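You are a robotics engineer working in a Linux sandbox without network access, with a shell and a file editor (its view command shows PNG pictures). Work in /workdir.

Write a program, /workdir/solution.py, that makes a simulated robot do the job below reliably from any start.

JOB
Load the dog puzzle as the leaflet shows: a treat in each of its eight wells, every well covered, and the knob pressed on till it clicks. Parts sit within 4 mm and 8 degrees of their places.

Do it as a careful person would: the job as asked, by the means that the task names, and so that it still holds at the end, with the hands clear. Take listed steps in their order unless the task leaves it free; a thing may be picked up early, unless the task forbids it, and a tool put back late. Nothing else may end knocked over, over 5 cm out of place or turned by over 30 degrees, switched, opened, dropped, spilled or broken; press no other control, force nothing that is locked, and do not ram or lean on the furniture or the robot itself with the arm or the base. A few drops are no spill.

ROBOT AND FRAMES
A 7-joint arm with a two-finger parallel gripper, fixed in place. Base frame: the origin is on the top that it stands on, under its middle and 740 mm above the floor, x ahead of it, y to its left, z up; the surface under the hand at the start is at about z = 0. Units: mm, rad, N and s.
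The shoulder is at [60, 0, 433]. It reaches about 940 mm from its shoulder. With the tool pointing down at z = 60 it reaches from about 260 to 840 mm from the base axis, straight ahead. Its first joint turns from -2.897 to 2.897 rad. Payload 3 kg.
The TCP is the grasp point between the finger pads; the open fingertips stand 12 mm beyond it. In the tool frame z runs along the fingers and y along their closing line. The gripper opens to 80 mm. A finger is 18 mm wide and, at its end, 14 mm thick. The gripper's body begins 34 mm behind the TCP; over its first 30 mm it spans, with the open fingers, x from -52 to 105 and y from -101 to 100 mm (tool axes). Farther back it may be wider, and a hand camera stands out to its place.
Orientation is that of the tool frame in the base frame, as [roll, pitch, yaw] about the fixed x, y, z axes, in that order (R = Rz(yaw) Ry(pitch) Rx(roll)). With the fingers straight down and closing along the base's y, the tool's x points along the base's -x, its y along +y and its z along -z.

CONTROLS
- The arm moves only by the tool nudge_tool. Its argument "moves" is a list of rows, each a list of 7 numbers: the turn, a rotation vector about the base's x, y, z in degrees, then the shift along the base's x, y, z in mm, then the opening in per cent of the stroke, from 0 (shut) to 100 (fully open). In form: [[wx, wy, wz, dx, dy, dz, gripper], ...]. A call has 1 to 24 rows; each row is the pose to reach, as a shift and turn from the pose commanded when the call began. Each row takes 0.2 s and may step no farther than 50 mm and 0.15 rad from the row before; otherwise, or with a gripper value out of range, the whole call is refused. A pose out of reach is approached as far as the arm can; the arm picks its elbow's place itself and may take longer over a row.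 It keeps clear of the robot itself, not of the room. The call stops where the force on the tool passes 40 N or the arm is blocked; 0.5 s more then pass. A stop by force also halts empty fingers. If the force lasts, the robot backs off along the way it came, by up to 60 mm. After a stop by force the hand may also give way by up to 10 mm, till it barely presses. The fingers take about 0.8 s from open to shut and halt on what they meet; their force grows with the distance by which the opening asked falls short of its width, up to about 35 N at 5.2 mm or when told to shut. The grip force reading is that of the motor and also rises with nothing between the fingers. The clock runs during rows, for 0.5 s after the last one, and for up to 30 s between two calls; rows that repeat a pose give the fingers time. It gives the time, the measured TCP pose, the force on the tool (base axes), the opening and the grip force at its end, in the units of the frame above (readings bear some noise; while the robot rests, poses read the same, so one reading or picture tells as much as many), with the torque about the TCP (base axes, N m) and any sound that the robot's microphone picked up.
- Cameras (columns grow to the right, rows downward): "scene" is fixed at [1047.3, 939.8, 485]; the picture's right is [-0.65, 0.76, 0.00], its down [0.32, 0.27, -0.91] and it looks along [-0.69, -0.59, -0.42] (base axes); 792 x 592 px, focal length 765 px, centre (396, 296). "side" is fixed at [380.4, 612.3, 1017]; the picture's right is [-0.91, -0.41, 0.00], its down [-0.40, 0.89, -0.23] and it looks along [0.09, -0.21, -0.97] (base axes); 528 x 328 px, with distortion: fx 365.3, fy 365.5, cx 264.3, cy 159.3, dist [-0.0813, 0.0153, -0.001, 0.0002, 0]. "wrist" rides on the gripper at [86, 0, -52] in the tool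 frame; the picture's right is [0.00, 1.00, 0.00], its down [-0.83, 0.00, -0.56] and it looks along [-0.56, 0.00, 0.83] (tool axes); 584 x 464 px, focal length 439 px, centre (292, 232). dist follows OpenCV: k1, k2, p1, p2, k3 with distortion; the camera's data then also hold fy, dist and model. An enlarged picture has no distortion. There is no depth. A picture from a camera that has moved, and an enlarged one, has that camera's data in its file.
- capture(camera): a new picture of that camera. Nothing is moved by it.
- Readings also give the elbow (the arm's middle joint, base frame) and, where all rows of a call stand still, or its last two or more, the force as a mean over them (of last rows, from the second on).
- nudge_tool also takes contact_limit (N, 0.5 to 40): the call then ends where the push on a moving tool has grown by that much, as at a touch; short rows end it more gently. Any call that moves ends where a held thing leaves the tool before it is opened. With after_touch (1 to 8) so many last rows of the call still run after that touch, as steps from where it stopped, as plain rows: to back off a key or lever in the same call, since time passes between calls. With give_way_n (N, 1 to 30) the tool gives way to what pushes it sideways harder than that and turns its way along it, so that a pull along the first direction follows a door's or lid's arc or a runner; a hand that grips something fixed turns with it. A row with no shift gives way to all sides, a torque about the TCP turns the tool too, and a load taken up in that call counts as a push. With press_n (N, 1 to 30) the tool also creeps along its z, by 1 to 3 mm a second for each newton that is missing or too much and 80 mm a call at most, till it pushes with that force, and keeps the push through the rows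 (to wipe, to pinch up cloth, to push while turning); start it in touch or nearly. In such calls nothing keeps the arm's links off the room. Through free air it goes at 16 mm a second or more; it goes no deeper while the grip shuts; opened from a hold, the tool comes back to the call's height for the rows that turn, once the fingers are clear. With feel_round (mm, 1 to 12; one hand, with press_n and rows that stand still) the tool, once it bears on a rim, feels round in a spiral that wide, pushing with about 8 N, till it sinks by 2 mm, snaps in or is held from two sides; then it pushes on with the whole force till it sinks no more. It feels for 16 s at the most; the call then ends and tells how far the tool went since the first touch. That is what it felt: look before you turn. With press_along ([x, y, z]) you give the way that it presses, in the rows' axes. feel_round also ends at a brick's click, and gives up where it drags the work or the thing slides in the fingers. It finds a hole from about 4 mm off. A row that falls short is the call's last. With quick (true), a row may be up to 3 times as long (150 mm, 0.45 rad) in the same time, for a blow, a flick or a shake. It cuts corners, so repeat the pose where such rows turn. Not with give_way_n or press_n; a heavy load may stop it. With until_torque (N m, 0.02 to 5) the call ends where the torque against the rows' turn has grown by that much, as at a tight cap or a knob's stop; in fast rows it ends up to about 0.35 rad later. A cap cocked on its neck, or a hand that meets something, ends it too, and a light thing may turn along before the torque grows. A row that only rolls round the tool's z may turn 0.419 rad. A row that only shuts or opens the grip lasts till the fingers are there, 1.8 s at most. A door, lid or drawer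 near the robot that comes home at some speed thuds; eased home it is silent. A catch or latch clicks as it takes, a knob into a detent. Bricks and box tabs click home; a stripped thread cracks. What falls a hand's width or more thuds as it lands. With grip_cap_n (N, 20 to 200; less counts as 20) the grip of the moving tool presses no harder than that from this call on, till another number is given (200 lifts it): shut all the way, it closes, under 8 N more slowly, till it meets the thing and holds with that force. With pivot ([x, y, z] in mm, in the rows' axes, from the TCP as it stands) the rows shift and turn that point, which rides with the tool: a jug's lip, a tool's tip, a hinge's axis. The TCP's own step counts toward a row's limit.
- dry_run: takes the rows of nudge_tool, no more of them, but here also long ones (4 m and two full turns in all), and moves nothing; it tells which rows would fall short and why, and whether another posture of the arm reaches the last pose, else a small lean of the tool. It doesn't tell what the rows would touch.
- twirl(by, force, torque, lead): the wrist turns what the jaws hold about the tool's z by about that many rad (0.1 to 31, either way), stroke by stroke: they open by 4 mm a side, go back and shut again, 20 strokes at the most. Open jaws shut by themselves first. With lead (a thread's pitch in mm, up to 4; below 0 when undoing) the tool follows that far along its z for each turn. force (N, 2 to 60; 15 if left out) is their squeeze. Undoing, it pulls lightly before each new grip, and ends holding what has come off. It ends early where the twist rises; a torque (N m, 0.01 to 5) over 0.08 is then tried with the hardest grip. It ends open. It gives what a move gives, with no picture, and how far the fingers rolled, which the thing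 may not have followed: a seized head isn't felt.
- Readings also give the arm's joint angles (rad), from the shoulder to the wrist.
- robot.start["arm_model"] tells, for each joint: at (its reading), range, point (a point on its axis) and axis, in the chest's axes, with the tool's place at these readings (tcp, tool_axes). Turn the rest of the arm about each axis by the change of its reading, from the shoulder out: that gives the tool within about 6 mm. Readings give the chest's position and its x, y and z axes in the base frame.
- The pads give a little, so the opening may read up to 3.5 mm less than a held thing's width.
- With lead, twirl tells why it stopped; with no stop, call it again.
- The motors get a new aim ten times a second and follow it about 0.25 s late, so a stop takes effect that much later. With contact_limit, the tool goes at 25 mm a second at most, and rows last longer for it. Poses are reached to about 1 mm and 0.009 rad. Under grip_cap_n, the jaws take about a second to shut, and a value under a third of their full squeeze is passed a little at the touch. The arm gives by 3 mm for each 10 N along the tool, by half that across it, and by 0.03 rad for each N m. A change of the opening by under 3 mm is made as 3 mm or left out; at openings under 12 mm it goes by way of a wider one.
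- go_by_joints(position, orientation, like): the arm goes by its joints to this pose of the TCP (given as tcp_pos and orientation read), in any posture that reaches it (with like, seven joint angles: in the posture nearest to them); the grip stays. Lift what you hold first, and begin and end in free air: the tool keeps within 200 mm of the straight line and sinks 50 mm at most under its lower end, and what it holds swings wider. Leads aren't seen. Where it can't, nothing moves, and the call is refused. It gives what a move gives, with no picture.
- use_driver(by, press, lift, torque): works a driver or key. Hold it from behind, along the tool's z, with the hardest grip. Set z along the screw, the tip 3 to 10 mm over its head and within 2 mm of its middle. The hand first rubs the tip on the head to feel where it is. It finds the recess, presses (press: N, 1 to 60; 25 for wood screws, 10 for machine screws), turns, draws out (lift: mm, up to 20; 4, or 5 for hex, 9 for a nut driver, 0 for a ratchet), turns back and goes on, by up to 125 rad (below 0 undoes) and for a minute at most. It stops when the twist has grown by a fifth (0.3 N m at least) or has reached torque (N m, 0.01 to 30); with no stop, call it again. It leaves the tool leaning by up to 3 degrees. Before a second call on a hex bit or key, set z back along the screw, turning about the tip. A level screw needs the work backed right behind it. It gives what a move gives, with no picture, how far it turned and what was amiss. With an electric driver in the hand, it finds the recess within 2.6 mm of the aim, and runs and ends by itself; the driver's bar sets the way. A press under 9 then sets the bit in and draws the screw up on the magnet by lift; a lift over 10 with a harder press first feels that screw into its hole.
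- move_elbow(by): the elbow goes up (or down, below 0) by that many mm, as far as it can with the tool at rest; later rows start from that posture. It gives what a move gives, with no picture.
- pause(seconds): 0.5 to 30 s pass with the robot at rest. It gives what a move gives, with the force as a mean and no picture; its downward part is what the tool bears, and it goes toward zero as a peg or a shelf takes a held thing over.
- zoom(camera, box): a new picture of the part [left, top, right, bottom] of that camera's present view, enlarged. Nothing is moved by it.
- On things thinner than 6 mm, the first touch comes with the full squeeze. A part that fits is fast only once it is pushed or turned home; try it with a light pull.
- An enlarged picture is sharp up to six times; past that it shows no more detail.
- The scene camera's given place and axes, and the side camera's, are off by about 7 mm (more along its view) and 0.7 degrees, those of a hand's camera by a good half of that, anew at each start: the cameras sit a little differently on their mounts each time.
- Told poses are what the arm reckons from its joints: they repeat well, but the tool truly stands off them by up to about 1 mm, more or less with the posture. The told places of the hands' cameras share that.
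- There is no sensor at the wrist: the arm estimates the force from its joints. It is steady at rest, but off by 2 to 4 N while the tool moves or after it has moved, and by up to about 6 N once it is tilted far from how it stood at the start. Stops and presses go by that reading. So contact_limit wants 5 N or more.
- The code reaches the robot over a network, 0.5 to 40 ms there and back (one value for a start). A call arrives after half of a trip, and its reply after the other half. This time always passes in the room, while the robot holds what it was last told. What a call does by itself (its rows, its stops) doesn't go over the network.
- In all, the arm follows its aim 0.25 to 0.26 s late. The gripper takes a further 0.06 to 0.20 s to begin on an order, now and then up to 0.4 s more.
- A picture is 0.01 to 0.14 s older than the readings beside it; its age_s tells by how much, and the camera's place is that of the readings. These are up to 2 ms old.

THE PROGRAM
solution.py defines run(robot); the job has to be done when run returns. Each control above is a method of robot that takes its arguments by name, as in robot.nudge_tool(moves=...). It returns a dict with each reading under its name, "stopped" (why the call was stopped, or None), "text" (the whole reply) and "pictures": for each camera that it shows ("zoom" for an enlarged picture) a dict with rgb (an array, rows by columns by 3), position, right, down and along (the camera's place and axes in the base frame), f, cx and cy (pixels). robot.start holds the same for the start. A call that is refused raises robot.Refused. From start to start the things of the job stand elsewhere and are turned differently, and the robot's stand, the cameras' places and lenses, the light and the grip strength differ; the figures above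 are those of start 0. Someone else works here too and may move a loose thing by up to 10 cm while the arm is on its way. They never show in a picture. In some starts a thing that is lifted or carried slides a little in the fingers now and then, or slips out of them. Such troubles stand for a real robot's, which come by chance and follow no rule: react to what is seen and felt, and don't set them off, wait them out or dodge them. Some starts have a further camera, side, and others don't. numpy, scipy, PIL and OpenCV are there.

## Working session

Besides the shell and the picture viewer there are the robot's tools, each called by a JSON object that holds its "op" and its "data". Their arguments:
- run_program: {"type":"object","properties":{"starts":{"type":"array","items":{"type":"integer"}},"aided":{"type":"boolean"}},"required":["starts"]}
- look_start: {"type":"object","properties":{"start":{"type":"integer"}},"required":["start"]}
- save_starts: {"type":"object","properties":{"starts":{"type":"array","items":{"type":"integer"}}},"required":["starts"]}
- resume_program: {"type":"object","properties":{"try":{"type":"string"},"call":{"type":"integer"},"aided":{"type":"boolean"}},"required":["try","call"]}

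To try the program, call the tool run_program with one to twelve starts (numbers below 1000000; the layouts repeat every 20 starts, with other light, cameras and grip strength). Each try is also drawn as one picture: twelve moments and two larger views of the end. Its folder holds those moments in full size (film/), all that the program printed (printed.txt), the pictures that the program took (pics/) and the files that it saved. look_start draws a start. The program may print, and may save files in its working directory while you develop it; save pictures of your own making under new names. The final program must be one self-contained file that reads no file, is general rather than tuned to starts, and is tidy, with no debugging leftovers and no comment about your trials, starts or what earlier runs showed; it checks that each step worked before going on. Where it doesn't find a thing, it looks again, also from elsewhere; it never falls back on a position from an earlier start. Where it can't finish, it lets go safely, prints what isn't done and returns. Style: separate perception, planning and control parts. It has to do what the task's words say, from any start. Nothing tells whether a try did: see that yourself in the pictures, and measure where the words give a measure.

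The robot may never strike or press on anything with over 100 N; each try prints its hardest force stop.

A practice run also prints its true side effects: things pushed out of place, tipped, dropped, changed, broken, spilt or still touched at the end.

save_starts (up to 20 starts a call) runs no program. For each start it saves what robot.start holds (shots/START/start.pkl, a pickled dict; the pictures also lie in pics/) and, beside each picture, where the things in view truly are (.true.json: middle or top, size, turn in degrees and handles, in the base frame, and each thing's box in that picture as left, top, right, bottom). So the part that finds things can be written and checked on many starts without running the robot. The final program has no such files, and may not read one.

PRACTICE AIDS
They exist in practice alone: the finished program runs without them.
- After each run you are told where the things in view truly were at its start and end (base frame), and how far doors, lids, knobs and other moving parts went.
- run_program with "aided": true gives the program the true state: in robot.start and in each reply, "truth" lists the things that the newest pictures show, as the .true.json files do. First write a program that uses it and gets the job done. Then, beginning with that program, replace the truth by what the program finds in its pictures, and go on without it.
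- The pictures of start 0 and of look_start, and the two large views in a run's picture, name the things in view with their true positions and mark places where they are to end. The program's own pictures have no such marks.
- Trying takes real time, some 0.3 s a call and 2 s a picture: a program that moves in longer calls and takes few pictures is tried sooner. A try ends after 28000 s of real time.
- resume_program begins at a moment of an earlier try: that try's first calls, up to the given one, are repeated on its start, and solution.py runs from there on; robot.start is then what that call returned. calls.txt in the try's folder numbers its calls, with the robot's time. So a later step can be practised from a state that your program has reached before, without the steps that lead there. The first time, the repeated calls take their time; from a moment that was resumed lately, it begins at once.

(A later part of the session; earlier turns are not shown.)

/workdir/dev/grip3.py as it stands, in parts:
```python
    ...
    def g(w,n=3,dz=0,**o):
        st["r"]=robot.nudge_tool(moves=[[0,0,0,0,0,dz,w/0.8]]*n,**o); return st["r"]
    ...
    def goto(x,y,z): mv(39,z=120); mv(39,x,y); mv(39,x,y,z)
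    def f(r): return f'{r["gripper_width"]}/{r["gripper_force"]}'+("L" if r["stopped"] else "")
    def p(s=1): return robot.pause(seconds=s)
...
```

```bash
cd /workdir && sed -n 312,365p dev/src/c_perception.py; cat dev/src/d_planning.py
```

```text
            if with_fingers:
                equations += [edge_equations(marks, view, span) * (np.arange(13) >= 6) * 3
                              for marks, view in fingers]
            step = solve_step(np.vstack(equations), slack, total)
            puzzle, total = moved(puzzle, step[:6]), total + step
            camera.correction = camera.correction @ twist(step[6:])
    puzzle.score = agreement(puzzle, views)
    return puzzle


def aligned(view, puzzle):
    """The view with the arm's small errors of pose taken out, so that the puzzle shows true."""
    seen = fit(puzzle, [view], (1.5, 1.5, 0.7, 0.15, 0.15, 0.15), 4)
    view = copy.copy(view)
    view.told = puzzle.frame @ inverse(seen.frame) @ view.told
    return view


def colour_map(views, colour, points):
    """How well the views agree that a table of points has this colour."""
    total, count = np.zeros(points.shape[:2], np.float32), 0.3
    for view in views:
        pixels = view.project(points)
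        free = sample(view.free, pixels)
        total, count = total + free * sample(view.match(colour), pixels), count + free
    return total / count


def find_mat(views, centre, half):
    """The mat as a flat box, with x along its longer side, or None."""
    cell = 3
    points = Relief(centre).grid(centre, half, cell) + MAT_TOP * UP
    mask = (colour_map(views, MAT_COLOUR, points) > 0.5).astype(np.uint8)
    mask = cv2.morphologyEx(mask, cv2.MORPH_OPEN, disc(2))
    labels, count = ndimage.label(cv2.dilate(mask, disc(8)))
    sizes = np.bincount(labels[mask > 0], minlength=count + 1)
    if sizes.max() * cell ** 2 < 150 ** 2:
        return None
    flat = points[(labels == sizes.argmax()) & (mask > 0)][:, :2].astype(np.float32)
    middle, size, angle = cv2.minAreaRect(flat)
    shape = Shape("mat", [prism(rectangle(max(size) / 2, min(size) / 2), 0, MAT_TOP)], MAT_COLOUR)
    return Thing(shape, shift(*middle) @ turn("z", angle + 90 * (size[1] > size[0])))


def footprint_filter(shape, yaw, cell):
    """A kernel that rewards colour inside a shape's footprint and penalises it just outside."""
    half = int(shape.radius / cell) + 7
    inside = np.zeros((2 * half + 1,) * 2, np.uint8)
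    for solid in Thing(shape, turn("z", yaw)).solids:
        cells = np.rint(solid[:, :2] / cell + half).astype(np.int32)
        cv2.fillConvexPoly(inside, cv2.convexHull(cells), 1)
    around = cv2.dilate(inside, disc(6)) - cv2.dilate(inside, disc(2))
    return (inside / inside.sum() - around / around.sum()).astype(np.float32)

# ======================================================================================
# Planning
# ======================================================================================

FINGERS_DOWN = turn("y", 180)   # at roll 0, with the camera on the robot's side of the hand
PITCHES = (0, 10, -10, 20, -20, -26, 28, 35, 42, 48)
LOOK_HEIGHT = 80.0              # over a grasp or a place, for the first look at it
RELEASE_GAP = 5.0               # by which each finger opens to let go


def pitched(pitch):
    """The tool, fingers down, with the middle of its pads at the origin and its camera raised."""
    return FINGERS_DOWN @ turn("y", pitch) @ shift(z=-PAD_MIDDLE)


def posture(tool):
    """A tool pose as azimuth, radius and height about the shoulder, then roll and lean."""
    offset = tool[:3, 3] - SHOULDER
    azimuth = np.degrees(np.arctan2(offset[1], offset[0]))
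    rotation = (turn("z", -azimuth) @ tool)[:3, :3]
    lean = unit(np.cross(-UP, rotation[:, 2])) * np.arccos(np.clip(-rotation[2, 2], -1, 1))
    level = Rotation.from_rotvec(-lean).as_matrix() @ rotation
    roll = (np.degrees(np.arctan2(-level[1, 0], -level[0, 0])) + 135) % 360 - 135
    return np.array([azimuth, np.hypot(*offset[:2]), tool[2, 3], roll, *np.degrees(lean[:2])])


def tool_at(values):
    azimuth, radius, height, roll, *lean = values
    return (shift(*SHOULDER[:2]) @ turn("z", azimuth) @ shift(radius, 0, height)
            @ twist([0, 0, 0, *np.radians(lean), 0]) @ turn("z", roll) @ FINGERS_DOWN)


def outward(tool):
    return unit((tool[:3, 3] - SHOULDER) * (1, 1, 0))


def wrist(tool):
    axis, away = tool[:3, 2], outward(tool)
    return tool[:3, 3] - WRIST_TO_TCP * axis - WRIST_OFFSET * unit(away - (away @ axis) * axis)


def forearm(tool):
    """The direction from the elbow to the wrist, with the elbow at its highest."""
    arm = wrist(tool) - SHOULDER
    span = np.linalg.norm(arm)
    cosine = np.clip((FOREARM ** 2 + span ** 2 - UPPER_ARM ** 2) / (2 * FOREARM * span), -1, 1)
    return cosine * unit(arm) - np.sqrt(1 - cosine ** 2) * unit(np.cross(arm, np.cross(UP, arm)))


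def bend(tool):
    """The angle by which the hand points lower than the forearm's axis."""
    arm, hand = (np.degrees(np.arctan2(way[2], way @ outward(tool)))
                 for way in (forearm(tool), tool[:3, 2]))
    return arm - FOREARM_SKEW - hand


def stretch(tool):
    return float(np.linalg.norm(wrist(tool) - SHOULDER))


def within_reach(tool):
    """The pose, shifted away from the robot or toward it where the arm could not reach it."""
    arm, away = wrist(tool) - SHOULDER, outward(tool)
    wanted = np.clip(np.linalg.norm(arm), LEAST_STRETCH + 3, MOST_STRETCH)
    out = arm @ away
    return shift(*away * (np.sqrt(max(wanted ** 2 - arm @ arm + out ** 2, 0)) - out)) @ tool


def above(tool, height):
    return within_reach(shift(z=height) @ tool)


def strain(tool):
    """How awkward a pose is for the arm; infinite if it or the way up from it is out of reach."""
    _, _, _, roll, sideways, forward = posture(tool)
    near, far = stretch(shift(z=25) @ tool), stretch(tool)
    lean = np.hypot(sideways, forward)
    if not (LEAST_ROLL < roll < MOST_ROLL and near > LEAST_STRETCH and far < MOST_STRETCH
            and lean < 52 and bend(above(tool, LOOK_HEIGHT)) > LEAST_BEND):
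        return np.inf
    return (lean / 8 + abs(sideways) / 12 + 3 * ramp(abs(roll - 45), 110, 150)
            + 6 * ramp(far, MOST_STRETCH - 25, MOST_STRETCH)
            + 3 * ramp(near, LEAST_STRETCH + 40, LEAST_STRETCH))


def swing(first, second):
    """The cost of turning the hand from one pose to the other."""
    return float(np.linalg.norm((posture(first) - posture(second))[3:])) / 90


def surface_points(boxes, spacing):
    points = []
    for box in boxes:
        axes = [np.linspace(*ends, int(np.ptp(ends) / spacing) + 2) for ends in box]
        grid = corners(*axes)
        points.append(grid[((grid == grid.min(axis=0)) | (grid == grid.max(axis=0))).any(axis=1)])
    return np.vstack(points)


BODY_POINTS = surface_points(HAND_BODY[:5], 12)
FLANGE_POINTS = surface_points(HAND_BODY[5:], 22)
WRIST_POINTS = lathe([(WRIST_RADIUS, side) for side in np.linspace(*WRIST_SIDES, 7)], 12)


def arm_points(tool):
    """Points on the wrist's housing and on the lower half of the forearm."""
    axis = tool[:3, 2]
    left = unit(np.cross(outward(tool), axis))
    housing = WRIST_POINTS @ np.array([axis, np.cross(left, axis), left]) + wrist(tool)
    return np.vstack([housing - length * forearm(tool) for length in (0, 80, 160)])


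@functools.cache
def finger_points(opening):
    return surface_points(finger_boxes(opening), 4)


class Room:
    """Tells how the hand fits among the things on the table, around a part that it takes."""

    def __init__(self, scene, part=None):
        self.scene = scene
        bare = scene.relief(without=part)
        self.clutter = scene.clutter.widened(4)
        self.close, self.wide = bare.widened(2), bare.joined(self.clutter).widened(6)
        self.part = Relief(bare.centre).adding([part] if part else [])
        self.far = self.wide.joined(self.clutter.widened(12)).joined(self.part)

    def body_depth(self, tool):
        """By how much the hand's body and the wrist are too low."""
        body = apply(tool, BODY_POINTS)
        upper = np.vstack([apply(tool, FLANGE_POINTS), arm_points(tool)])
        return max(self.wide.depth(body) + 4, self.clutter.depth(body) + 8,
                   self.far.depth(upper) + 12)

    def finger_depth(self, tool, opening):
        """By how much the fingers are too low. The clutter's rough outline may hide free nooks."""
        points = apply(tool, finger_points(opening))
        return max(self.close.depth(points) + 2, self.clutter.depth(points) - 30)

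    def crowding(self, tool, opening):
        """A cost for fingers and body that come near other things."""
        body, fingers = apply(tool, BODY_POINTS), apply(tool, finger_points(opening))
        brush = np.maximum(self.clutter.at(fingers) - fingers[:, 2], 0).mean()
        return (3 * (self.wide.depth(fingers) > -1.5) + 15 * np.sqrt(brush)
                + 2 * ramp(self.far.depth(body), -15, 0))

    def route(self, start, goal, opening, held=None):
        """Legs up, across and down, with the crossing as low as the things on the way allow."""
        first, last = posture(start), posture(goal)
        change = abs(last - first)
        count = int(max(np.radians(change[0]) * max(first[1], last[1]), change[1],
                        3 * change[3:].max()) / 20) + 1
        values = np.linspace(first, last, count + 1)
        points = np.vstack([finger_points(opening), BODY_POINTS, FLANGE_POINTS]
                           + ([] if held is None else held.solids))
        slant = np.linspace(first[2], last[2], count + 1)
        for cruise in np.append(np.arange(min(first[2], last[2]), 500, 6.0), 500):
            values[:, 2] = np.maximum(slant, cruise)
            across = [within_reach(tool_at(row)) for row in values]
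            if all(self.far.depth(np.vstack([apply(tool, points), arm_points(tool)])) < -14
                   for tool in across):
                break
        return [rising(start, across[0]), across, rising(goal, across[-1])[::-1] + [goal]]


def rising(low, high):
    """Poses from low up to high: straight up for as long as that is within reach."""
    rise = high[2, 3] - low[2, 3]
    return [above(low, height) for height in np.linspace(0, rise, int(rise / 25) + 2)[1:]]


@dataclass
class Grasp:
    tool: np.ndarray
    width: float
    opening: float
    cost: float


def release_opening(width):
    return width + 2 * RELEASE_GAP


def is_lying(part):
    return tilt(part.frame) > 50


def standing_grips(part):
    """Yields tool poses on the grips of a part that stands, each with its grip and a cost."""
    for grip in part.shape.grips:
        closings = ([(angle + skew, abs(skew) / 2) for angle in grip.headings for skew in (0, -18, 18)]
                    or [(angle - heading(part.frame), 0) for angle in range(0, 360, 15)])
        for (angle, cost), pitch, aside in itertools.product(closings, PITCHES,
                                                             {0, grip.play, -grip.play}):
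            height = grip.height + 1.5 * abs(np.sin(np.radians(2 * pitch)))
            tool = part.frame @ turn("z", angle - 90) @ shift(aside, 0, height) @ pitched(pitch)
            yield tool, grip, grip.cost + cost + abs(aside) / 2


def lying_grips(part):
    """The same for a part on its side: across its axis or, if it is stubby, by its two ends."""
    shape, axis = part.shape, part.frame[:3, 2]
    bearing = np.degrees(np.arctan2(axis[1], axis[0]))
    grip, stubby = replace(shape.grips[0], spare=5), shape.height < 20
    spots = shape.middle[2] + np.array([-5, 0, 5]) if stubby else [grip.height]
    for side, pitch, along in itertools.product((0, 180), range(-26, 53, 6), spots):
        centre = shift(*apply(part.frame, along * UP))
        yield centre @ turn("z", bearing + side) @ pitched(pitch), grip, 0
    for side, pitch, aside in itertools.product((90, 270), PITCHES, (0, -4, 4) if stubby else ()):
        tool = shift(*part.middle) @ turn("z", bearing + side) @ shift(aside) @ pitched(pitch)
        yield tool, replace(grip, width=shape.height), abs(aside) / 2


def closes_along_track(tool, puzzle):
    return abs(tool[:3, 1] @ puzzle.frame[:3, 0]) > 0.99


def has_failed(scene, tool):
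    """How many grasps much like this one have gone wrong."""
    return sum(distance(tool, other) < 12 and abs(tool[:3, 1] @ other[:3, 1]) > 0.9
               and tool[:3, 2] @ other[:3, 2] > 0.98 for other in scene.failed_grasps)


def grasps(room, part, tool_now):
    """The grasps on a part that the hand has room for, cheapest first."""
    found, puzzle = [], room.scene.puzzle
    to_slide = in_track(part, puzzle)
    for tool, grip, cost in (lying_grips if is_lying(part) else standing_grips)(part):
        cost += strain(tool) + 6 * has_failed(room.scene, tool)
        if np.isinf(cost) or to_slide and not closes_along_track(tool, puzzle):
            continue
        for gap in (9, 5):
            opening = grip.width + 2 * gap
            rise = max(0, room.finger_depth(tool, opening), room.finger_depth(tool, grip.width))
            raised = shift(z=rise) @ tool
            if (rise <= grip.spare and room.body_depth(raised) <= 0
                    and room.part.depth(apply(raised, BODY_POINTS)) < -2):
                crowding = room.crowding(raised, opening)
                extra = rise / 3 + (9 - gap) / 2 + crowding + swing(tool_now, tool)
                found.append(Grasp(raised, grip.width, opening, cost + extra))
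                if crowding < 3:
                    break
    return sorted(found, key=lambda grasp: grasp.cost)


def squeezed(part, tool, fully):
    """The part in the tool's frame, centred by the fingers and, if they closed fully, squared up."""
    frame = inverse(tool) @ part.frame
    if fully and part.shape.grips[0].headings:
        closing = heading(inverse(frame) @ turn("z", 90))
        frame = frame @ turn("z", (closing + 45) % 90 - 45)
    return Thing(part.shape, shift(y=-apply(frame, part.shape.middle)[1]) @ frame)


def ways_into(room, place, held, opening, tool_now):
    """The costs and tool poses that put a held part down into its place, cheapest first."""
    found, goal = [], place.frame(room.scene.puzzle)
    for yaw in np.arange(0, 360, place.shape.symmetry or 15):
        stops = [goal @ shift(x=-slide) @ turn("z", yaw) @ inverse(held.frame)
                 for slide in dict.fromkeys((place.slide, 0))]
        tool, cost = stops[0], max(map(strain, stops))
        if np.isinf(cost):
            continue
        rise = max(max(room.finger_depth(stop, opening), room.body_depth(stop)) for stop in stops)
        if place.shape is TREAT:        # the fingers can't follow it into the well
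            tool, fall = shift(z=rise) @ tool, rise - WELL_DEPTH + 5
            cost += fall / 2 if fall < TRACK_HEIGHT + 10 else np.inf
        else:
            cost += 4 * max(rise - 0.5, 0) if rise < 2 else np.inf
        if place.slide and not closes_along_track(tool, room.scene.puzzle):
            cost += 5                   # it has to be gripped anew for the slide
        if np.isfinite(cost):
            found.append((cost + swing(tool_now, tool) + room.crowding(tool, opening) / 2, tool))
    return sorted(found, key=lambda way: way[0])


def free_spots(room, shape, count=5):
    """Points of the mat that lie well clear of everything and in easy reach."""
    points = room.wide.grid(room.scene.mat.middle, 300, 5)
    clear = 5 * ndimage.distance_transform_edt(points[..., 2] == MAT_TOP) - shape.radius
    radius = np.linalg.norm((points - SHOULDER)[..., :2], axis=-1)
    merit = np.minimum(clear, 70) - 0.4 * np.maximum(abs(radius - 520) - 110, 0)
    merit[clear < 4] = -np.inf
    spots = []
    while len(spots) < count and np.isfinite(merit.max()):
        spots.append(points[np.unravel_index(merit.argmax(), merit.shape)])
        merit[np.linalg.norm(points - spots[-1], axis=-1) < 50] = -np.inf
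    return spots


def put_down_pitches(held):
    """The hand's pitches at which a held part can be let go on a flat top, with their costs.

    A part that can't be turned quite upright is let go tilted, to rock onto its underside.
    Failing that, it is laid on its side, for a better grasp.
    """
    found = []
    for pitch in range(-28, 53, 2):
        part = Thing(held.shape, pitched(pitch) @ held.frame)
        lean = tilt(part.frame)
        lean = min(lean, 180 - lean) if held.shape.reversible else lean
        ground = np.vstack(part.solids)[:, 2].min()
        if apply(pitched(pitch), BODY_POINTS)[:, 2].min() > ground + 4:
            if lean < 32:
                found.append((lean / 2.5 + abs(pitch) / 8, pitch))
            elif abs(lean - 90) < 3:
                found.append((27 + abs(pitch) / 8, pitch))
    return sorted(found)


def ways_down(room, spots, held, opening, tool_now):
    """Yields costs and tool poses that put a held part on the mat, roughly the cheapest first."""
    for (cost, pitch), spot in itertools.product(put_down_pitches(held), spots):
        attitude = pose((pitched(pitch) @ held.frame)[:3, :3])
        tools = [resting(held.shape, turn("z", yaw) @ attitude, spot).frame @ inverse(held.frame)
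                 for yaw in range(0, 360, 20)]
        efforts = [strain(tool) + swing(tool_now, tool) - abs(pitch) / 8 for tool in tools]
        for index in np.argsort(efforts)[:np.isfinite(efforts).sum()]:
            rise = max(0, room.finger_depth(tools[index], opening))
            tool = shift(z=rise) @ tools[index]
            if rise < 4 and room.body_depth(tool) <= 0:
                yield cost + efforts[index] + rise, tool


@dataclass
class Plan:
    """A grasp with the pose for letting go: at the place, or on the mat for a better grasp."""
    grasp: Grasp
    release: np.ndarray
    staged: bool
    cost: float


def plans(room, part, place, tool_now):
    """Yields plans that bring a part nearer to its place, roughly the cheapest first."""
    waiting, spots = [], free_spots(room, part.shape)
    least = 6 if place.position[:2] in TRACK_WELLS and place.shape is TREAT else 2
    for grasp in grasps(room, part, tool_now):
        waiting.sort(key=lambda plan: plan.cost)
        while waiting and waiting[0].cost <= grasp.cost + least + 1:
            yield waiting.pop(0)
        held = Thing(part.shape, inverse(grasp.tool) @ part.frame)
        hold = held, release_opening(grasp.width), grasp.tool
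        direct = [] if is_lying(part) else ways_into(room, place, *hold)[:2]
        waiting += [Plan(grasp, tool, False, grasp.cost + cost) for cost, tool in direct]
        if not direct or direct[0][0] > 12:
            for cost, tool in itertools.islice(ways_down(room, spots, *hold), 1):
                waiting.append(Plan(grasp, tool, True, grasp.cost + cost + 12))
    yield from sorted(waiting, key=lambda plan: plan.cost)


def looking(eye, target, right):
    """The tool pose that puts the wrist camera at eye, aimed at target."""
    along = unit(target - eye)
    right = unit(right - (right @ along) * along)
    return pose(np.column_stack([right, np.cross(along, right), along]), eye) @ inverse(CAMERA_MOUNT)


def overview_poses(target, offsets=(0,)):
    """High poses that look down on a point, side by side at these offsets."""
    away = outward(shift(*target))
    radius = np.clip(np.linalg.norm((target - SHOULDER)[:2]), 260, 560)
    eye, right = SHOULDER * (1, 1, 0) + radius * away + 580 * UP, np.cross(UP, away)
    return [shift(*offset * right) @ looking(eye, target, right) for offset in offsets]


def survey_targets(mat, half_x, half_y):
    return apply(mat.frame, prism(rectangle(half_x, half_y), 0, 0)[::2])


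def puzzle_poses(puzzle):
    """Poses that show the whole puzzle from opposite sides."""
    azimuth = posture(puzzle.frame)[0]
    tools = [turn("z", azimuth + roll) @ FINGERS_DOWN @ turn("y", 10) for roll in (-70, 110)]
    return [within_reach(shift(*puzzle.middle - apply(tool @ CAMERA_MOUNT, (0, 0, 380))) @ tool)
            for tool in tools]
```

```bash
cd /workdir && cat dev/src/e_control.py dev/src/f_task.py
```

```text
# ======================================================================================
# Control
# ======================================================================================

class Mishap(Exception):
    """A step went otherwise than planned, so the table needs a fresh look."""


class Arm:
    """Moves the tool through poses. Rows count from the commanded pose, which is kept here."""
    ROWS, ROW_TURN = 20, 0.13
    LIGHT_SQUEEZE = 1.1         # asked this much short of a part's width, the jaws press lightly

    def __init__(self, robot):
        self.robot = robot
        self.reading = robot.start
        self.aim = self.tool
        self.opening = FULL_OPENING
        self.camera = Camera()
        self.held = None        # the part in the fingers, in the tool's frame
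        self.held_width = 0.0
        self.heard = ""

    @property
    def tool(self):
        rotation = Rotation.from_euler("xyz", self.reading["orientation"]).as_matrix()
        return pose(rotation, self.reading["tcp_pos"])

    @property
    def width(self):
        return self.reading["gripper_width"]

    @property
    def is_squeezing(self):
        return self.reading["gripper_force"] > 1.0 and self.width > 5

    @property
    def has_heard_click(self):
        return "snap" in self.heard or "click" in self.heard

    def rows(self, poses):
        return [[*map(float, np.degrees(rotation_between(self.aim, target))),
                 *map(float, (target - self.aim)[:3, 3]), 100 * self.opening / FULL_OPENING]
                for target in poses]

    def can_follow(self, *paths):
        picks = [path[pick] for path in paths
                 for pick in np.unique(np.linspace(0, len(path) - 1, 8).round().astype(int))]
        try:
            reply = self.robot.dry_run(moves=self.rows(picks))
        except self.robot.Refused:
            note("dry refused")  #dev
            return False
        note("dry", reply["text"][:150]) if "would fall short" in reply else None  #dev
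        return "would fall short" not in reply

    def send(self, poses, **options):
        """One call of rows; returns why it was stopped, if it was."""
        self.reading = self.robot.nudge_tool(moves=self.rows(poses), **options)
        self.heard += str(self.reading.get("heard", ""))
        stopped = self.reading["stopped"]
        note_move(self, poses[-1], options)  #dev
        if not stopped:
            self.aim = poses[-1]
        elif "on the row's line" in stopped:
            way = unit((poses[-1] - self.aim)[:3, 3])
            self.aim = shift(*way * (way @ (self.tool - self.aim)[:3, 3])) @ self.aim
        else:
            self.aim = self.tool
        if self.held is not None and not self.is_squeezing:
            name, self.held = self.held.shape.name, None
            raise Mishap(f"the {name} slipped out")
        return stopped

    def follow(self, path, step=40.0, **options):
        """Goes through these poses in short rows; returns why it was stopped, if it was."""
        poses = []
        for start, end in zip([self.aim, *path], path):
            count = max(distance(start, end) / step,
                        np.linalg.norm(rotation_between(start, end)) / self.ROW_TURN)
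            poses += [between(start, end, share)
                      for share in np.linspace(0, 1, int(np.ceil(count - 0.01)) + 1)[1:]]
        for first in range(0, len(poses), self.ROWS):
            rows = poses[first:first + self.ROWS]
            stopped = self.send(rows + rows[-1:], **options)
            if stopped:
                return stopped
        return None

    def move(self, path, step=40.0):
        """Goes through free air."""
        stopped = self.follow(path, step)
        if stopped or distance(self.tool, self.aim) > 4:
            self.aim = self.tool
            raise Mishap(f"the arm did not get through ({stopped})")
        self.aim = between(self.aim, self.tool, 0.15)

    def feel(self, goal, step=2.5, limit=7.0):
        """Goes gently toward a pose; True if it met something on the way."""
        return bool(self.follow([goal], step, contact_limit=limit))

    def grip(self, opening):
        self.opening = opening
        self.send([self.aim] * 3)

    def clasp(self, width, soft):
        """Closes on a part of this width, lightly if it is soft; True if it is then held."""
        self.grip(width + 3.3)
        if soft and self.is_squeezing:
            return False
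        self.grip(width - self.LIGHT_SQUEEZE if soft else 0)
        return self.is_squeezing and -4 < self.width - width < 2.5

    def release(self):
        self.held = None
        self.grip(release_opening(self.held_width))

    def untwist(self):
        """Brings the elbow back over the line from shoulder to wrist, where it has drifted off."""
        if abs(self.reading["joint angles"][2]) > 0.3:
            before = self.reading["joint angles"]  #dev
            self.reading = self.robot.move_elbow(by=150)
            note("elbow", np.round(before, 2), np.round(self.reading["joint angles"], 2), self.reading["stopped"], (self.tool - self.aim)[:3, 3].round(1))  #dev
        if abs(self.reading["joint angles"][2]) > 0.9 and self.aim[2, 3] > 330:
            azimuth, _, _, roll, *_ = np.radians(posture(self.aim))
            self.reading = self.robot.go_by_joints(
                position=self.reading["tcp_pos"], orientation=self.reading["orientation"],
                like=[float(azimuth), 0, 0, 2, 0, 1.5, float(-roll)])
            self.aim = self.tool
            note("joints", np.round(self.reading["joint angles"], 2), self.reading["stopped"])  #dev

    def look(self):
        """A wrist picture with the fingers masked."""
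        picture = self.robot.capture(camera="wrist")["pictures"]["wrist"]
        view = View(picture, self.camera, self.tool, self.width)
        note_view(view, picture, self)  #dev
        return view.behind(view.fingers)


# ======================================================================================
# The job
# ======================================================================================

class GiveUp(Exception):
    """The job can't be finished."""


class Job:
    TRIES = 9                   # for each place

    def __init__(self, robot):
        self.robot = robot
        self.arm = Arm(robot)
        self.scene = None
        self.calibrated = False
        self.clicked = False

    # ---- Getting about and looking ----

    def go(self, goal, room=None):
        arm = self.arm
        way = (goal - arm.aim)[:3, 3]
        if np.hypot(*way[:2]) < 6 and np.linalg.norm(rotation_between(arm.aim, goal)) < 0.07:
            arm.move([goal], 25)
            return
        up, across, down = (room or Room(self.scene)).route(arm.aim, goal, arm.opening, arm.held)
        arm.move(up, 25)
        arm.move(across)
        arm.untwist()
        arm.move(down, 25)

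    def can_reach(self, room, *tools):
        """Whether the arm can go to these poses, one after the other."""
        legs = []
        for start, goal in zip([self.arm.aim, *tools], tools):
            _, across, _ = room.route(start, above(goal, 60), self.arm.opening)
            legs.append(across + [goal])
        return self.arm.can_follow(*legs)

    def first_in_reach(self, room, ways):
        return next((tool for _, tool in itertools.islice(ways, 30) if self.can_reach(room, tool)),
                    None)

    def rise(self, height):
        self.arm.move(rising(self.arm.aim, shift(z=height) @ self.arm.aim), 25)

    def look_from(self, tools):
        views, room = [], Room(self.scene)
        for tool in tools:
            self.go(tool, room)
            views.append(self.past_held(self.arm.look()))
        return views

    def past_held(self, view):
        held = self.arm.held
        solids = Thing(held.shape, view.tool @ held.frame).solids if held else []
        return view.behind(view.fingers + solids)

    def find_table(self):
        """Finds the mat roughly, in the fixed camera's picture or else by looking round."""
        camera = Camera()
        views = [View(self.robot.start["pictures"]["scene"], camera)]
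        balance_colours(camera, views)
        ahead = SHOULDER * (1, 1, 0) + (350, 0, 0)
        mat = find_mat(views, ahead, 900)
        if mat is None or np.ptp(mat.shape.vertices[:, 1]) < 250:
            self.scene = Scene(Thing(Shape("mat", [np.zeros((1, 3))], MAT_COLOUR), shift(*ahead)))
            views = self.look_from([overview_poses(tool_at((azimuth, 500, 0, 0, 0, 0))[:3, 3])[0]
                                    for azimuth in range(90, -91, -30)])
            balance_colours(self.arm.camera, views)
            mat = find_mat(views, ahead, 900)
        if mat is None:
            raise GiveUp("the mat was not found")
        self.scene = Scene(mat)

    def survey(self, widely=False):
        """Looks over the whole table and finds everything anew."""
        arm, scene = self.arm, self.scene
        arm.opening = 66
        targets = list(survey_targets(scene.mat, 170, 140))
        if widely:
            targets += list(survey_targets(scene.mat, 330, 250)[::-1])
        pairs = [self.look_from(overview_poses(target, (-35, 35))) for target in targets]
        views = [view for pair in pairs for view in pair]
        if not self.calibrated:
            balance_colours(arm.camera, views)
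        scene.loose = []
        if not scene.locate_puzzle(views, PUZZLE_SEEN if self.calibrated else 0.3):
            raise Mishap("the puzzle was not found")
        close = self.look_from(puzzle_poses(scene.puzzle))
        if not self.calibrated:
            scene.puzzle = calibrate(arm.camera, scene.puzzle, views + close)
            note("calibrated", scene.puzzle, None, arm.camera.correction[:3, 3].round(1))  #dev
            self.calibrated = True
        elif not scene.follow_puzzle(close):
            raise Mishap("the puzzle has moved")
        scene.mat = find_mat(views, scene.mat.middle, 500) or scene.mat
        views = [aligned(view.behind(view.fingers), scene.puzzle) for view in views + close]
        scene.check_places(views[-2:])
        scene.find_loose(views)
        scene.clutter = find_clutter(pairs, scene.relief())
        note_scene(scene)  #dev

    # ---- Taking a part ----

    def plan(self, parts, place):
        """The part that is easiest to bring to a place, with its room and its plan."""
        options = []
        for part in parts:
            room = Room(self.scene, part)
            ways = plans(room, part, place, self.arm.aim)
            first = next(ways, None)
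            if first:
                options.append((first.cost, part, room, itertools.chain([first], ways)))
                if first.grasp.cost < 3 and not first.staged:
                    break
        for _, part, room, ways in sorted(options, key=lambda option: option[0]):
            for plan in itertools.islice(ways, 60):
                if self.can_reach(room, plan.grasp.tool, plan.release):
                    note("plan", place.name, part.middle.round(), "cost %.1f/%.1f" % (plan.grasp.cost, plan.cost), "staged" * plan.staged, posture(plan.grasp.tool).round(), posture(plan.release).round(), plan.grasp.opening)  #dev
                    return part, room, plan
        raise Mishap(f"no way was found to take a {place.shape.name}")

    def take(self, place):
        """Looks closely at a part for this place and grasps it; returns the plan."""
        arm, scene = self.arm, self.scene
        parts = scene.spare_parts(place.shape)
        if not parts:
            raise Mishap(f"no {place.shape.name} was found")
        part, room, plan = self.plan([part for part in parts if in_track(part, scene.puzzle)] or parts,
                                     place)
        views = []
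        for height in (LOOK_HEIGHT, 24):
            arm.opening = plan.grasp.opening
            self.go(above(plan.grasp.tool, height), room)
            views.append(arm.look())
            part = scene.refit_loose(part, views)
            if part is None:
                raise Mishap(f"the {place.shape.name} has moved")
            part, room, plan = self.plan([part], place)
        grasp = plan.grasp
        arm.opening = grasp.opening
        self.go(above(grasp.tool, 24), room)
        arm.grip(grasp.opening)
        scene.failed_grasps.append(grasp.tool)
        if arm.feel(grasp.tool, step=4, limit=8):
            if distance(arm.tool, grasp.tool) > 3:
                raise Mishap("the fingers met something")
            arm.move([pose(grasp.tool[:3, :3], arm.tool[:3, 3] + 0.7 * UP)])
        if not arm.clasp(grasp.width, soft=place.shape is TREAT):
            arm.grip(grasp.opening)
            raise Mishap(f"the {place.shape.name} was missed")
        scene.failed_grasps.pop()
        scene.loose.remove(part)
        arm.held, arm.held_width = squeezed(part, arm.tool, arm.width < grasp.width), grasp.width
        return plan

    # ---- Putting it down ----

    def hold(self):
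        """What the planners need to know of the hand."""
        return self.arm.held, release_opening(self.arm.held_width), self.arm.aim

    def held_part(self):
        return Thing(self.arm.held.shape, self.arm.tool @ self.arm.held.frame)

    def check_hold(self):
        """Looks at the part in the fingers; returns the picture with that part masked."""
        view = self.arm.look()
        seen = refit_held(self.arm.held, view)
        if seen.score > 0.4:
            self.arm.held = seen
        return self.past_held(view)

    def set_down(self):
        """Puts the held part on a free spot of the mat."""
        arm, scene, room = self.arm, self.scene, Room(self.scene)
        spots = free_spots(room, arm.held.shape)
        for height in (40, 10):
            tool = self.first_in_reach(room, ways_down(room, spots, *self.hold()))
            if tool is None:
                raise Mishap("there is no room to put a part down")
            self.go(above(tool, height), room)
            if height > 10 and arm.held.shape is not TREAT:
                self.check_hold()
        arm.feel(shift(z=0.3) @ tool)
        part = self.held_part()
        note("put down", part, None, posture(tool).round())  #dev
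        arm.release()
        self.rise(LOOK_HEIGHT)
        scene.loose.insert(0, part)
        if scene.refit_loose(part, [arm.look()]) is None:
            raise Mishap("a part did not stay where it was put")

    def aim_at(self, place):
        """The tool pose that has the held part lowered into its place."""
        room = Room(self.scene)
        tool = self.first_in_reach(room, ways_into(room, place, *self.hold()))
        if tool is None:
            raise Mishap(f"the {place.name} can't be put in as it is held")
        return tool

    def line_up(self, place):
        """Brings the held part over its place and looks at both."""
        scene = self.scene
        for _ in range(2):
            self.go(above(self.aim_at(place), 60))
            view = self.check_hold()
            if scene.follow_puzzle([view]):
                return view
            if not scene.locate_puzzle(self.look_from(puzzle_poses(scene.puzzle))):
                break
        raise Mishap("the puzzle has moved")

    def insert(self, place):
        """Lowers the held part into its place, trying a little aside where it catches."""
        arm, shape = self.arm, place.shape
        enough = {TREAT: 6, SLIDER: 1.6, KNOB: 4.5}.get(shape, shape.entry - 4)
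        for aside in ((0, 0), (0, 0), (1.3, 0), (-1.3, 0), (0, 1.3), (0, -1.3)):
            high_view = self.line_up(place)
            self.go(above(self.aim_at(place), shape.entry + 6))
            self.scene.follow_puzzle([high_view, self.check_hold()])
            tool = shift(*aside) @ self.aim_at(place)
            self.go(above(tool, shape.entry + 5))
            arm.heard = ""
            arm.feel(shift(z=0 if shape is TREAT else -2.5) @ tool)
            note("gap", (arm.tool - tool)[:3, 3].round(1))  #dev
            if arm.tool[2, 3] - tool[2, 3] < enough:
                return
            arm.move([shift(z=shape.entry + 6) @ tool], 10)
        raise Mishap(f"the {place.name} would not go in")

    def push_along(self, place, slider):
        """Pushes a slider with one open finger, so that it finds its own way under the rails' lips.

        The puzzle slides on its mat under a few newtons, so a jam can't be felt. The first push
        is therefore a short one. Returns the slider where it should then be.
        """
        arm, puzzle = self.arm, self.scene.puzzle
        along = np.sign(place.slide) * puzzle.frame[:3, 0]
        way = (place.frame(puzzle) - slider.frame)[:3, 3] @ along
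        way = 9 if way > SLIDE - 5 else way + 0.6
        start = pose(arm.aim[:3, :3], arm.tool[:3, 3] + 0.6 * UP)
        play = (arm.width - arm.held_width) / 2
        arm.move([start] + [shift(*length * along) @ start for length in (way + play, way)], 4)
        return Thing(SLIDER, shift(*way * along) @ slider.frame)

    def press_home(self, most_force):
        """Pushes down in small steps until the knob clicks."""
        arm, start = self.arm, self.arm.aim
        for depth in np.arange(1.5, 26, 1.5):
            if arm.has_heard_click or arm.reading["force"][2] > most_force:
                break
            if arm.send([shift(z=-depth) @ start] * 3):
                break
        self.clicked = self.clicked or arm.has_heard_click
        arm.follow([shift(z=arm.tool[2, 3] - arm.aim[2, 3]) @ arm.aim], 5)

    def press_with_tips(self, place):
        """Presses the knob, which sits on its pin, with the shut fingers."""
        arm = self.arm
        top = apply(place.frame(self.scene.puzzle), (0, 0, KNOB.height + TIP_LENGTH))
        tool = tool_at((*posture(shift(*top))[:3], 45, 0, 0))
        self.go(above(tool, 30))
        arm.grip(0)
        arm.heard = ""
        arm.feel(shift(z=-2) @ tool)
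        self.press_home(45)
        self.rise(LOOK_HEIGHT)

    def fill(self, place):
        """One go at a place. It may only bring the part a step nearer to it."""
        arm, scene = self.arm, self.scene
        plan = self.take(place)
        if not in_track(self.held_part(), scene.puzzle):
            if plan.staged:
                self.set_down()
                return
            self.insert(place)
        if place.shape is KNOB:
            self.press_home(32)
        part = self.held_part()
        arm.release()
        if place.slide and closes_along_track(arm.tool, scene.puzzle):
            part = self.push_along(place, part)
        self.rise(LOOK_HEIGHT)
        view = arm.look()
        covered = view.behind(view.blockers + ([] if place.shape is TREAT else part.solids))
        steady = scene.follow_puzzle([covered])
        if steady and scene.is_filled(place, [view]):
            scene.filled.add(place)
            return
        if place.shape is not TREAT:
            scene.loose.append(part)
        if not (steady and in_track(part, scene.puzzle)):
            raise Mishap(f"the {place.name} does not sit right")

    # ---- The whole ----

    def recover(self, widely):
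        """Gets the hand free and clear, then surveys the table."""
        if self.arm.held is not None:
            self.set_down()
        if self.arm.aim[2, 3] < 150:
            self.rise(LOOK_HEIGHT)
        self.survey(widely)

    def to_do(self):
        return [place for place in PLACES
                if place not in self.scene.filled or place.shape is KNOB and not self.clicked]

    def advance(self, place):
        """One go at the next place, and a look at the whole puzzle after the last."""
        scene = self.scene
        if place.shape is BONE and self.clicked:
            raise GiveUp("the bone does not sit right, and the knob locks it")
        if place in scene.filled:
            self.press_with_tips(place)
        else:
            self.fill(place)
        if not self.to_do():
            views = self.look_from(puzzle_poses(scene.puzzle))
            scene.follow_puzzle(views)
            scene.check_places(views)
            if self.to_do():
                raise Mishap(f"the {self.to_do()[0].name} does not sit right")

    def load(self):
        self.find_table()
        tries, mishaps, surveyed = dict.fromkeys(PLACES, 0), 0, False
        while self.to_do():
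            place = self.to_do()[0]
            tries[place] += 1
            if tries[place] > self.TRIES:
                raise GiveUp(f"the {place.name} failed too often")
            try:
                if not surveyed:
                    self.recover(widely=mishaps > 1)
                    surveyed = True
                for place in self.to_do()[:1]:
                    self.advance(place)
                mishaps = 0
            except Mishap as mishap:
                print(f"Looking again: {mishap}.")
                note("MISHAP", mishap)  #dev
                mishaps, surveyed = mishaps + 1, False

    def retire(self):
        """Leaves the hand empty and clear of the table."""
        arm = self.arm
        try:
            if arm.held is not None:
                self.set_down()
        except Mishap:
            if arm.held is not None:
                arm.feel(shift(z=-arm.aim[2, 3]) @ arm.aim, step=4)
                arm.release()
        arm.follow(rising(arm.aim, shift(z=max(200 - arm.aim[2, 3], 0)) @ arm.aim), 25)


def run(robot):
    job = Job(robot)
    try:
        job.load()
    except (GiveUp, robot.Refused) as problem:
        print(f"Stopping: {problem}.")
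    job.retire()
    undone = job.to_do() if job.scene else PLACES
    print("Not done: " + ", ".join(place.name for place in undone) if undone
          else "The puzzle is loaded.")
```

```bash
cd /workdir && cat dev/src/z_dev.py dev/src/z_drop.py dev/build.py dev/ed.py dev/grip2.py dev/grip3.py; ls runs | tail -30
```

```text
import pickle, time, traceback
_LOG = open("log.txt", "w"); _SHOTS = []; _STATE = {"truth": None, "t0": time.time(), "clock": 0}
np.set_printoptions(suppress=True, linewidth=200)
def _fmt(a, b):
    s = f"{a.shape.name} {a.middle.round(1)} h{heading(a.frame):.1f} t{tilt(a.frame):.1f} sc {a.score:.2f}"
    if b is not None:
        s += f" d{(a.middle - b.middle).round(1)} r{np.degrees(rotation_between(b.frame, a.frame)).round(1)}"
    return s
def note(*a):
    a = list(a)
    if len(a) > 2 and isinstance(a[1], Thing):
        if _SHOTS: _SHOTS[-1]["fits"].append((a[0], a[1].shape.name, a[1].frame))
        a[1:3] = [_fmt(a[1], a[2])]
    print(*a, file=_LOG, flush=True)
def note_move(arm, want, options):
    r = arm.reading; _STATE["clock"] = r["clock"]
    st = (r["stopped"] or "")[:110]
    print(f"  mv t{r['clock']:.0f} {want[:3,3].round(1)} e{(arm.tool-want)[:3,3].round(1)} {np.degrees(np.linalg.norm(rotation_between(want,arm.tool))):.1f} F{r['force']} w{r['gripper_width']}/{r['gripper_force']} q{np.round(r['joint angles'],1)}", options or "", r.get("heard", ""), st and "STOP " + st, file=_LOG, flush=True)
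def note_view(view, picture, arm):
    p = dict(picture); p["rgb"] = cv2.imencode(".png", picture["rgb"])[1]
    _SHOTS.append(dict(pic=p, tool=view.tool, w=view.opening, camera=arm.camera.__dict__, fits=[], held=arm.held and (arm.held.shape.name, arm.held.frame)))
    print(f" view {len(_SHOTS)-1} (real {time.time()-_STATE['t0']:.0f})", file=_LOG, flush=True)
def note_scene(scene):
    n = _STATE["scenes"] = _STATE.get("scenes", 0) + 1
    h = np.maximum(scene.relief().heights, scene.clutter.heights)
    cv2.imwrite(f"scene{n}.png", cv2.applyColorMap((np.sqrt(np.clip(h/260, 0, 1))*255).astype(np.uint8), cv2.COLORMAP_TURBO)[::-1])
    pickle.dump(dict(mat=(scene.mat.shape.solids, scene.mat.frame), puzzle=scene.puzzle.frame, clutter=(scene.clutter.centre, scene.clutter.heights[::5, ::5]), loose=[(p.shape.name, p.frame) for p in scene.loose], filled=[p.name for p in scene.filled]), open(f"scene{n}.pkl", "wb"))
    note("filled", sorted(p.name for p in scene.filled))
_run = run
def run(robot):
    try:
        _run(robot)
    except Exception:
        note(traceback.format_exc()); raise
    finally:
        pickle.dump(_SHOTS, open("log.pkl", "wb"))


_DROPS = {"treat": 2, "slider": 2, "stop block": 2, "cup": 2, "bone": 1, "knob": 2}
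_RNG = {}
_send = Arm.send
def _dropping(self, poses, **options):
    rng = _RNG.setdefault("r", np.random.default_rng(int(abs(self.robot.start["pictures"]["scene"]["position"][0]) * 10)))
    if self.held is not None and _DROPS[self.held.shape.name] > 0 and not options and len(poses) > 3 \
            and np.hypot(*(poses[-1] - self.aim)[:2, 3]) > 60 and (self.held.shape is not TREAT or rng.random() < 0.4):
        _DROPS[self.held.shape.name] -= 1
        k = int(rng.integers(0, len(poses) - 1))
        rows = self.rows(poses[:k + 3])
        for r in rows[k:]: r[6] = 100 * (self.held_width + 8) / 80
        self.reading = self.robot.nudge_tool(moves=rows)
        self.aim = self.tool; self.opening = self.held_width + 8
        name, self.held = self.held.shape.name, None
        note("DROP", name, self.aim[:3, 3].round(), self.reading.get("heard", ""))
        _STATE["dropped"] = name
        raise Mishap(f"the {name} slipped out")
    return _send(self, poses, **options)
Arm.send = _dropping
_note_scene = note_scene
def note_scene(scene):
    _note_scene(scene)
    name = _STATE.pop("dropped", None)
    key = {"treat": "treat", "slider": "sliding", "stop block": "block", "cup": "cup", "bone": "bone", "knob": "knob"}.get(name)
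    if key:
        note("TRUTH", *[{k: v for k, v in t.items() if k not in ("box", "size", "name", "camera", "picture")} for t in _STATE["truth"] if key in t["name"]][:3])
_look = Arm.look
def _looking(self):
    capture = self.robot.capture
    class R:
        def capture(_, **k):
            r = capture(**k); _STATE["truth"] = r.get("truth") or []; return r
    robot, self.robot = self.robot, R()
    try: return _look(self)
    finally: self.robot = robot
Arm.look = _looking
import sys
src=''.join(open(f'/workdir/dev/src/{n}.py').read() for n in ('a_geometry','b_models','c_perception','d_planning','e_control','f_task'))
if 'final' in sys.argv: src=''.join(l for l in src.splitlines(True) if not l.rstrip().endswith('#dev'))
else: src+=open('/workdir/dev/src/z_dev.py').read()
if 'drop' in sys.argv: src+=open('/workdir/dev/src/z_drop.py').read()
compile(src,'solution.py','exec'); open('/workdir/solution.py','w').write(src); print(src.count('\n'),'lines')
def sub(path, old, new):
    s=open(path).read(); assert s.count(old)==1, (path, s.count(old), old[:60]); open(path,'w').write(s.replace(old,new))
def block(path, start, end, new):
    s=open(path).read(); assert s.count(start)==1,(path,start,s.count(start)); i=s.index(start); j=s.index(end,i+1) if end else len(s); open(path,'w').write(s[:i]+new+s[j:])
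A,B,C,D,E_,F,Z=[f'/workdir/dev/src/{n}.py' for n in ('a_geometry','b_models','c_perception','d_planning','e_control','f_task','z_dev')]
import numpy as np, collections
def run(robot):
    def g(w,n=3,**o): return robot.nudge_tool(moves=[[0,0,0,0,0,0,w/0.8]]*n,**o)
    for name,count,fn in VARIANTS(g):
        out=[]
        for i in range(count):
            g(26.6); r=fn()
            out.append((r["gripper_width"],r["gripper_force"],bool(r["stopped"])))
            if sum(o[2] or o[1]>22 for o in out)>=3: break
        ok=[o for o in out if not o[2] and o[1]>1]
        print(name,len(ok),'w',dict(sorted(collections.Counter(o[0] for o in ok).items())),'F',ok and (min(o[1] for o in ok),max(o[1] for o in ok)),'BAD',[o for o in out if o not in ok][:6])
    g(30)
import numpy as np, collections
def run(robot):
    st={"r":robot.start}
    def g(w,n=3,dz=0,**o):
        st["r"]=robot.nudge_tool(moves=[[0,0,0,0,0,dz,w/0.8]]*n,**o); return st["r"]
    def mv(w,x=None,y=None,z=None):
        p=np.array(st["r"]["tcp_pos"]); d=np.array([0 if v is None else v-p[i] for i,v in enumerate((x,y,z))])
        st["r"]=robot.nudge_tool(moves=[[0,0,0,*(d*min(k,14)/14).tolist(),w/0.8] for k in range(1,17)])
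    def goto(x,y,z): mv(39,z=120); mv(39,x,y); mv(39,x,y,z)
    def f(r): return f'{r["gripper_width"]}/{r["gripper_force"]}'+("L" if r["stopped"] else "")
    def p(s=1): return robot.pause(seconds=s)
    TEST(g,goto,f,p)
    g(39)
018_start53
018_start54
018_start55
018_start56
018_start57
018_start58
018_start59
019_start53
020_start53
021_start53
021_start54
021_start55
021_start56
021_start58
021_start59
022_start60
022_start61
022_start62
022_start63
022_start64
022_start65
022_start66
022_start67
022_start68
022_start69
023_start60
023_start61
023_start65
024_start60
025_start60
```

```bash
cd /workdir && cp dev/grip3.py solution.py && cat >> solution.py <<'EOF'
def TEST(g,goto,f,p):
    def trial(name,ask,n,cap):
        out=[]
        for i in range(n):
            g(26.6); g(19.9,**({"grip_cap_n":cap} if cap else {})); r=g(ask); r2=p(1)
            out.append(f(r)+">"+f(r2))
            if r["gripper_width"]<13.5: break
        print(name,ask,cap,out)
    trial("A(610,191)",0,3,20)
    goto(559,230,26); trial("B(559,230)",14.1,12,20)
    goto(520,225,26); trial("C(520,225)",13.5,12,20)
    goto(644,258,26); trial("D(644,258)",12.8,12,20)
    goto(591,448,26); trial("E(591,448)",14.4,12,20)
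EOF
```

```text
(no output)
```

{"op": "resume_program", "data": {"try": "023_start60", "call": 33}}

```text
start 60: the program ran to its end; ended at 414 s after 217 calls; force stops 0; side effects: none; picture: runs/026_start60/film.png
truly, at the start (base frame, mm): dog puzzle base middle [410.0, 355.0, 34.0], turned -180.0 degrees; meaty dog treat middle [700.0, 393.0, 8.0], turned -78.0 degrees; meaty dog treat middle [559.0, 230.0, 16.0], turned 13.0 degrees; meaty dog treat middle [520.0, 225.0, 16.0], turned -48.0 degrees; meaty dog treat middle [644.0, 258.0, 16.0], turned -99.0 degrees; meaty dog treat middle [591.0, 448.0, 16.0], turned -171.0 degrees; meaty dog treat middle [610.0, 191.0, 8.0], turned 30.0 degrees; meaty dog treat middle [457.0, 211.0, 8.0], turned 111.0 degrees; meaty dog treat middle [696.0, 286.0, 8.0], turned -86.0 degrees; sliding cover middle [705.0, 507.0, 18.0], turned -60.0 degrees; sliding cover middle [540.0, 508.0, 22.0], turned -180.0 degrees; stop block middle [453.0, 551.0, 24.0], turned -1.0 degrees; hiding cup middle [179.0, 257.0, 30.0], turned -46.0 degrees; hiding cup middle [200.0, 350.0, 30.0], turned -180.0 degrees; hiding cup middle [200.0, 430.0, 30.0], turned -180.0 degrees; swivel bone middle [184.0, 534.0, 15.0], turned 55.0 degrees
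truly, at the end (base frame, mm): dog puzzle base middle [410.0, 355.0, 34.0], turned -180.0 degrees; meaty dog treat middle [700.0, 393.0, 8.0], turned -78.0 degrees; meaty dog treat middle [561.0, 231.0, 16.0], turned 21.0 degrees; meaty dog treat middle [520.0, 225.0, 16.0], turned -49.0 degrees; meaty dog treat middle [644.0, 257.0, 16.0], turned -102.0 degrees; meaty dog treat middle [591.0, 448.0, 16.0], turned -174.0 degrees; meaty dog treat middle [609.0, 190.0, 8.0], turned 30.0 degrees; meaty dog treat middle [457.0, 211.0, 8.0], turned 111.0 degrees; meaty dog treat middle [696.0, 286.0, 8.0], turned -86.0 degrees; sliding cover middle [706.0, 507.0, 18.0], turned -60.0 degrees; sliding cover middle [540.0, 508.0, 22.0], turned -180.0 degrees; stop block middle [453.0, 551.0, 24.0], turned -1.0 degrees; hiding cup middle [179.0, 257.0, 30.0], turned -46.0 degrees; hiding cup middle [200.0, 350.0, 30.0], turned -180.0 degrees; hiding cup middle [200.0, 430.0, 30.0], turned -180.0 degrees; swivel bone middle [184.0, 534.0, 15.0], turned 55.0 degrees
A(610,191) 0 20 ['14.2/18.9>14.2/18.7', '14.2/19.0>14.2/18.8', '14.2/18.8>14.2/18.7']
B(559,230) 14.1 20 ['15.2/11.5>15.2/11.9', '15.2/11.5>15.2/12.5', '15.2/12.1>15.2/11.9', '15.2/11.9>15.2/12.2', '15.2/11.9>15.2/11.5', '15.2/11.8>15.2/11.6', '15.2/11.9>15.2/11.5', '15.2/11.7>15.2/11.6', '15.2/11.9>15.2/11.6', '15.2/12.5>15.2/13.0', '15.4/10.9>15.4/11.2', '15.2/12.0>15.2/11.6']
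C(520,225) 13.5 20 ['14.8/14.0>14.8/13.9', '15.0/11.4>15.0/11.7', '14.8/13.3>14.8/13.8', '14.8/14.8>14.8/14.3', '14.8/14.3>14.8/13.9', '14.8/13.8>14.8/13.5', '14.8/13.4>14.8/13.5', '15.0/11.4>15.0/11.3', '15.0/11.9>15.0/11.3', '14.8/14.0>14.8/13.8', '14.8/14.0>14.8/13.7', '14.8/14.1>14.8/14.0']
D(644,258) 12.8 20 ['14.6/17.2>14.6/17.4', '14.6/15.1>14.6/15.2', '14.6/14.8>14.6/14.7', '14.6/14.4>14.6/14.4', '14.6/16.3>14.6/15.8', '14.6/15.9>14.6/16.9', '14.6/14.5>14.6/14.9', '14.6/15.6>14.6/16.6', '14.6/15.0>14.6/15.1', '14.6/16.2>14.6/16.5', '14.6/15.5>14.6/15.1', '14.6/14.6>14.6/14.8']
E(591,448) 14.4 20 ['15.4/11.6>15.4/11.9', '15.6/9.3>15.6/9.5', '15.6/9.1>15.6/9.3', '15.6/9.1>15.6/9.4', '15.6/9.9>15.6/9.5', '15.6/9.5>15.6/9.1', '15.6/9.5>15.6/9.1', '15.6/9.2>15.6/9.8', '15.6/9.3>15.6/9.8', '15.6/10.0>15.6/9.6', '15.6/9.2>15.6/9.6', '15.6/9.6>15.6/9.7']
```

```bash
cd /workdir && cp dev/grip3.py solution.py && cat >> solution.py <<'EOF'
def TEST(g,goto,f,p):
    def trial(name,ask,n,cap):
        out=[]
        for i in range(n):
            g(26.6); g(19.9,**({"grip_cap_n":cap} if cap else {})); r=g(ask); r2=p(1)
            out.append(f(r)+">"+f(r2))
            if r["gripper_width"]<13.5: break
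        print(name,ask,cap,out)
    trial("A(610,191)",15.5,8,20)
    goto(559,230,26); trial("B(559,230)",15.2,8,20)
    goto(520,225,26); trial("C(520,225)",15.0,8,20)
    goto(644,258,26); trial("D(644,258)",14.8,8,20)
    goto(591,448,26); trial("E(591,448)",14.6,8,20)
EOF
```

```text
(no output)
```

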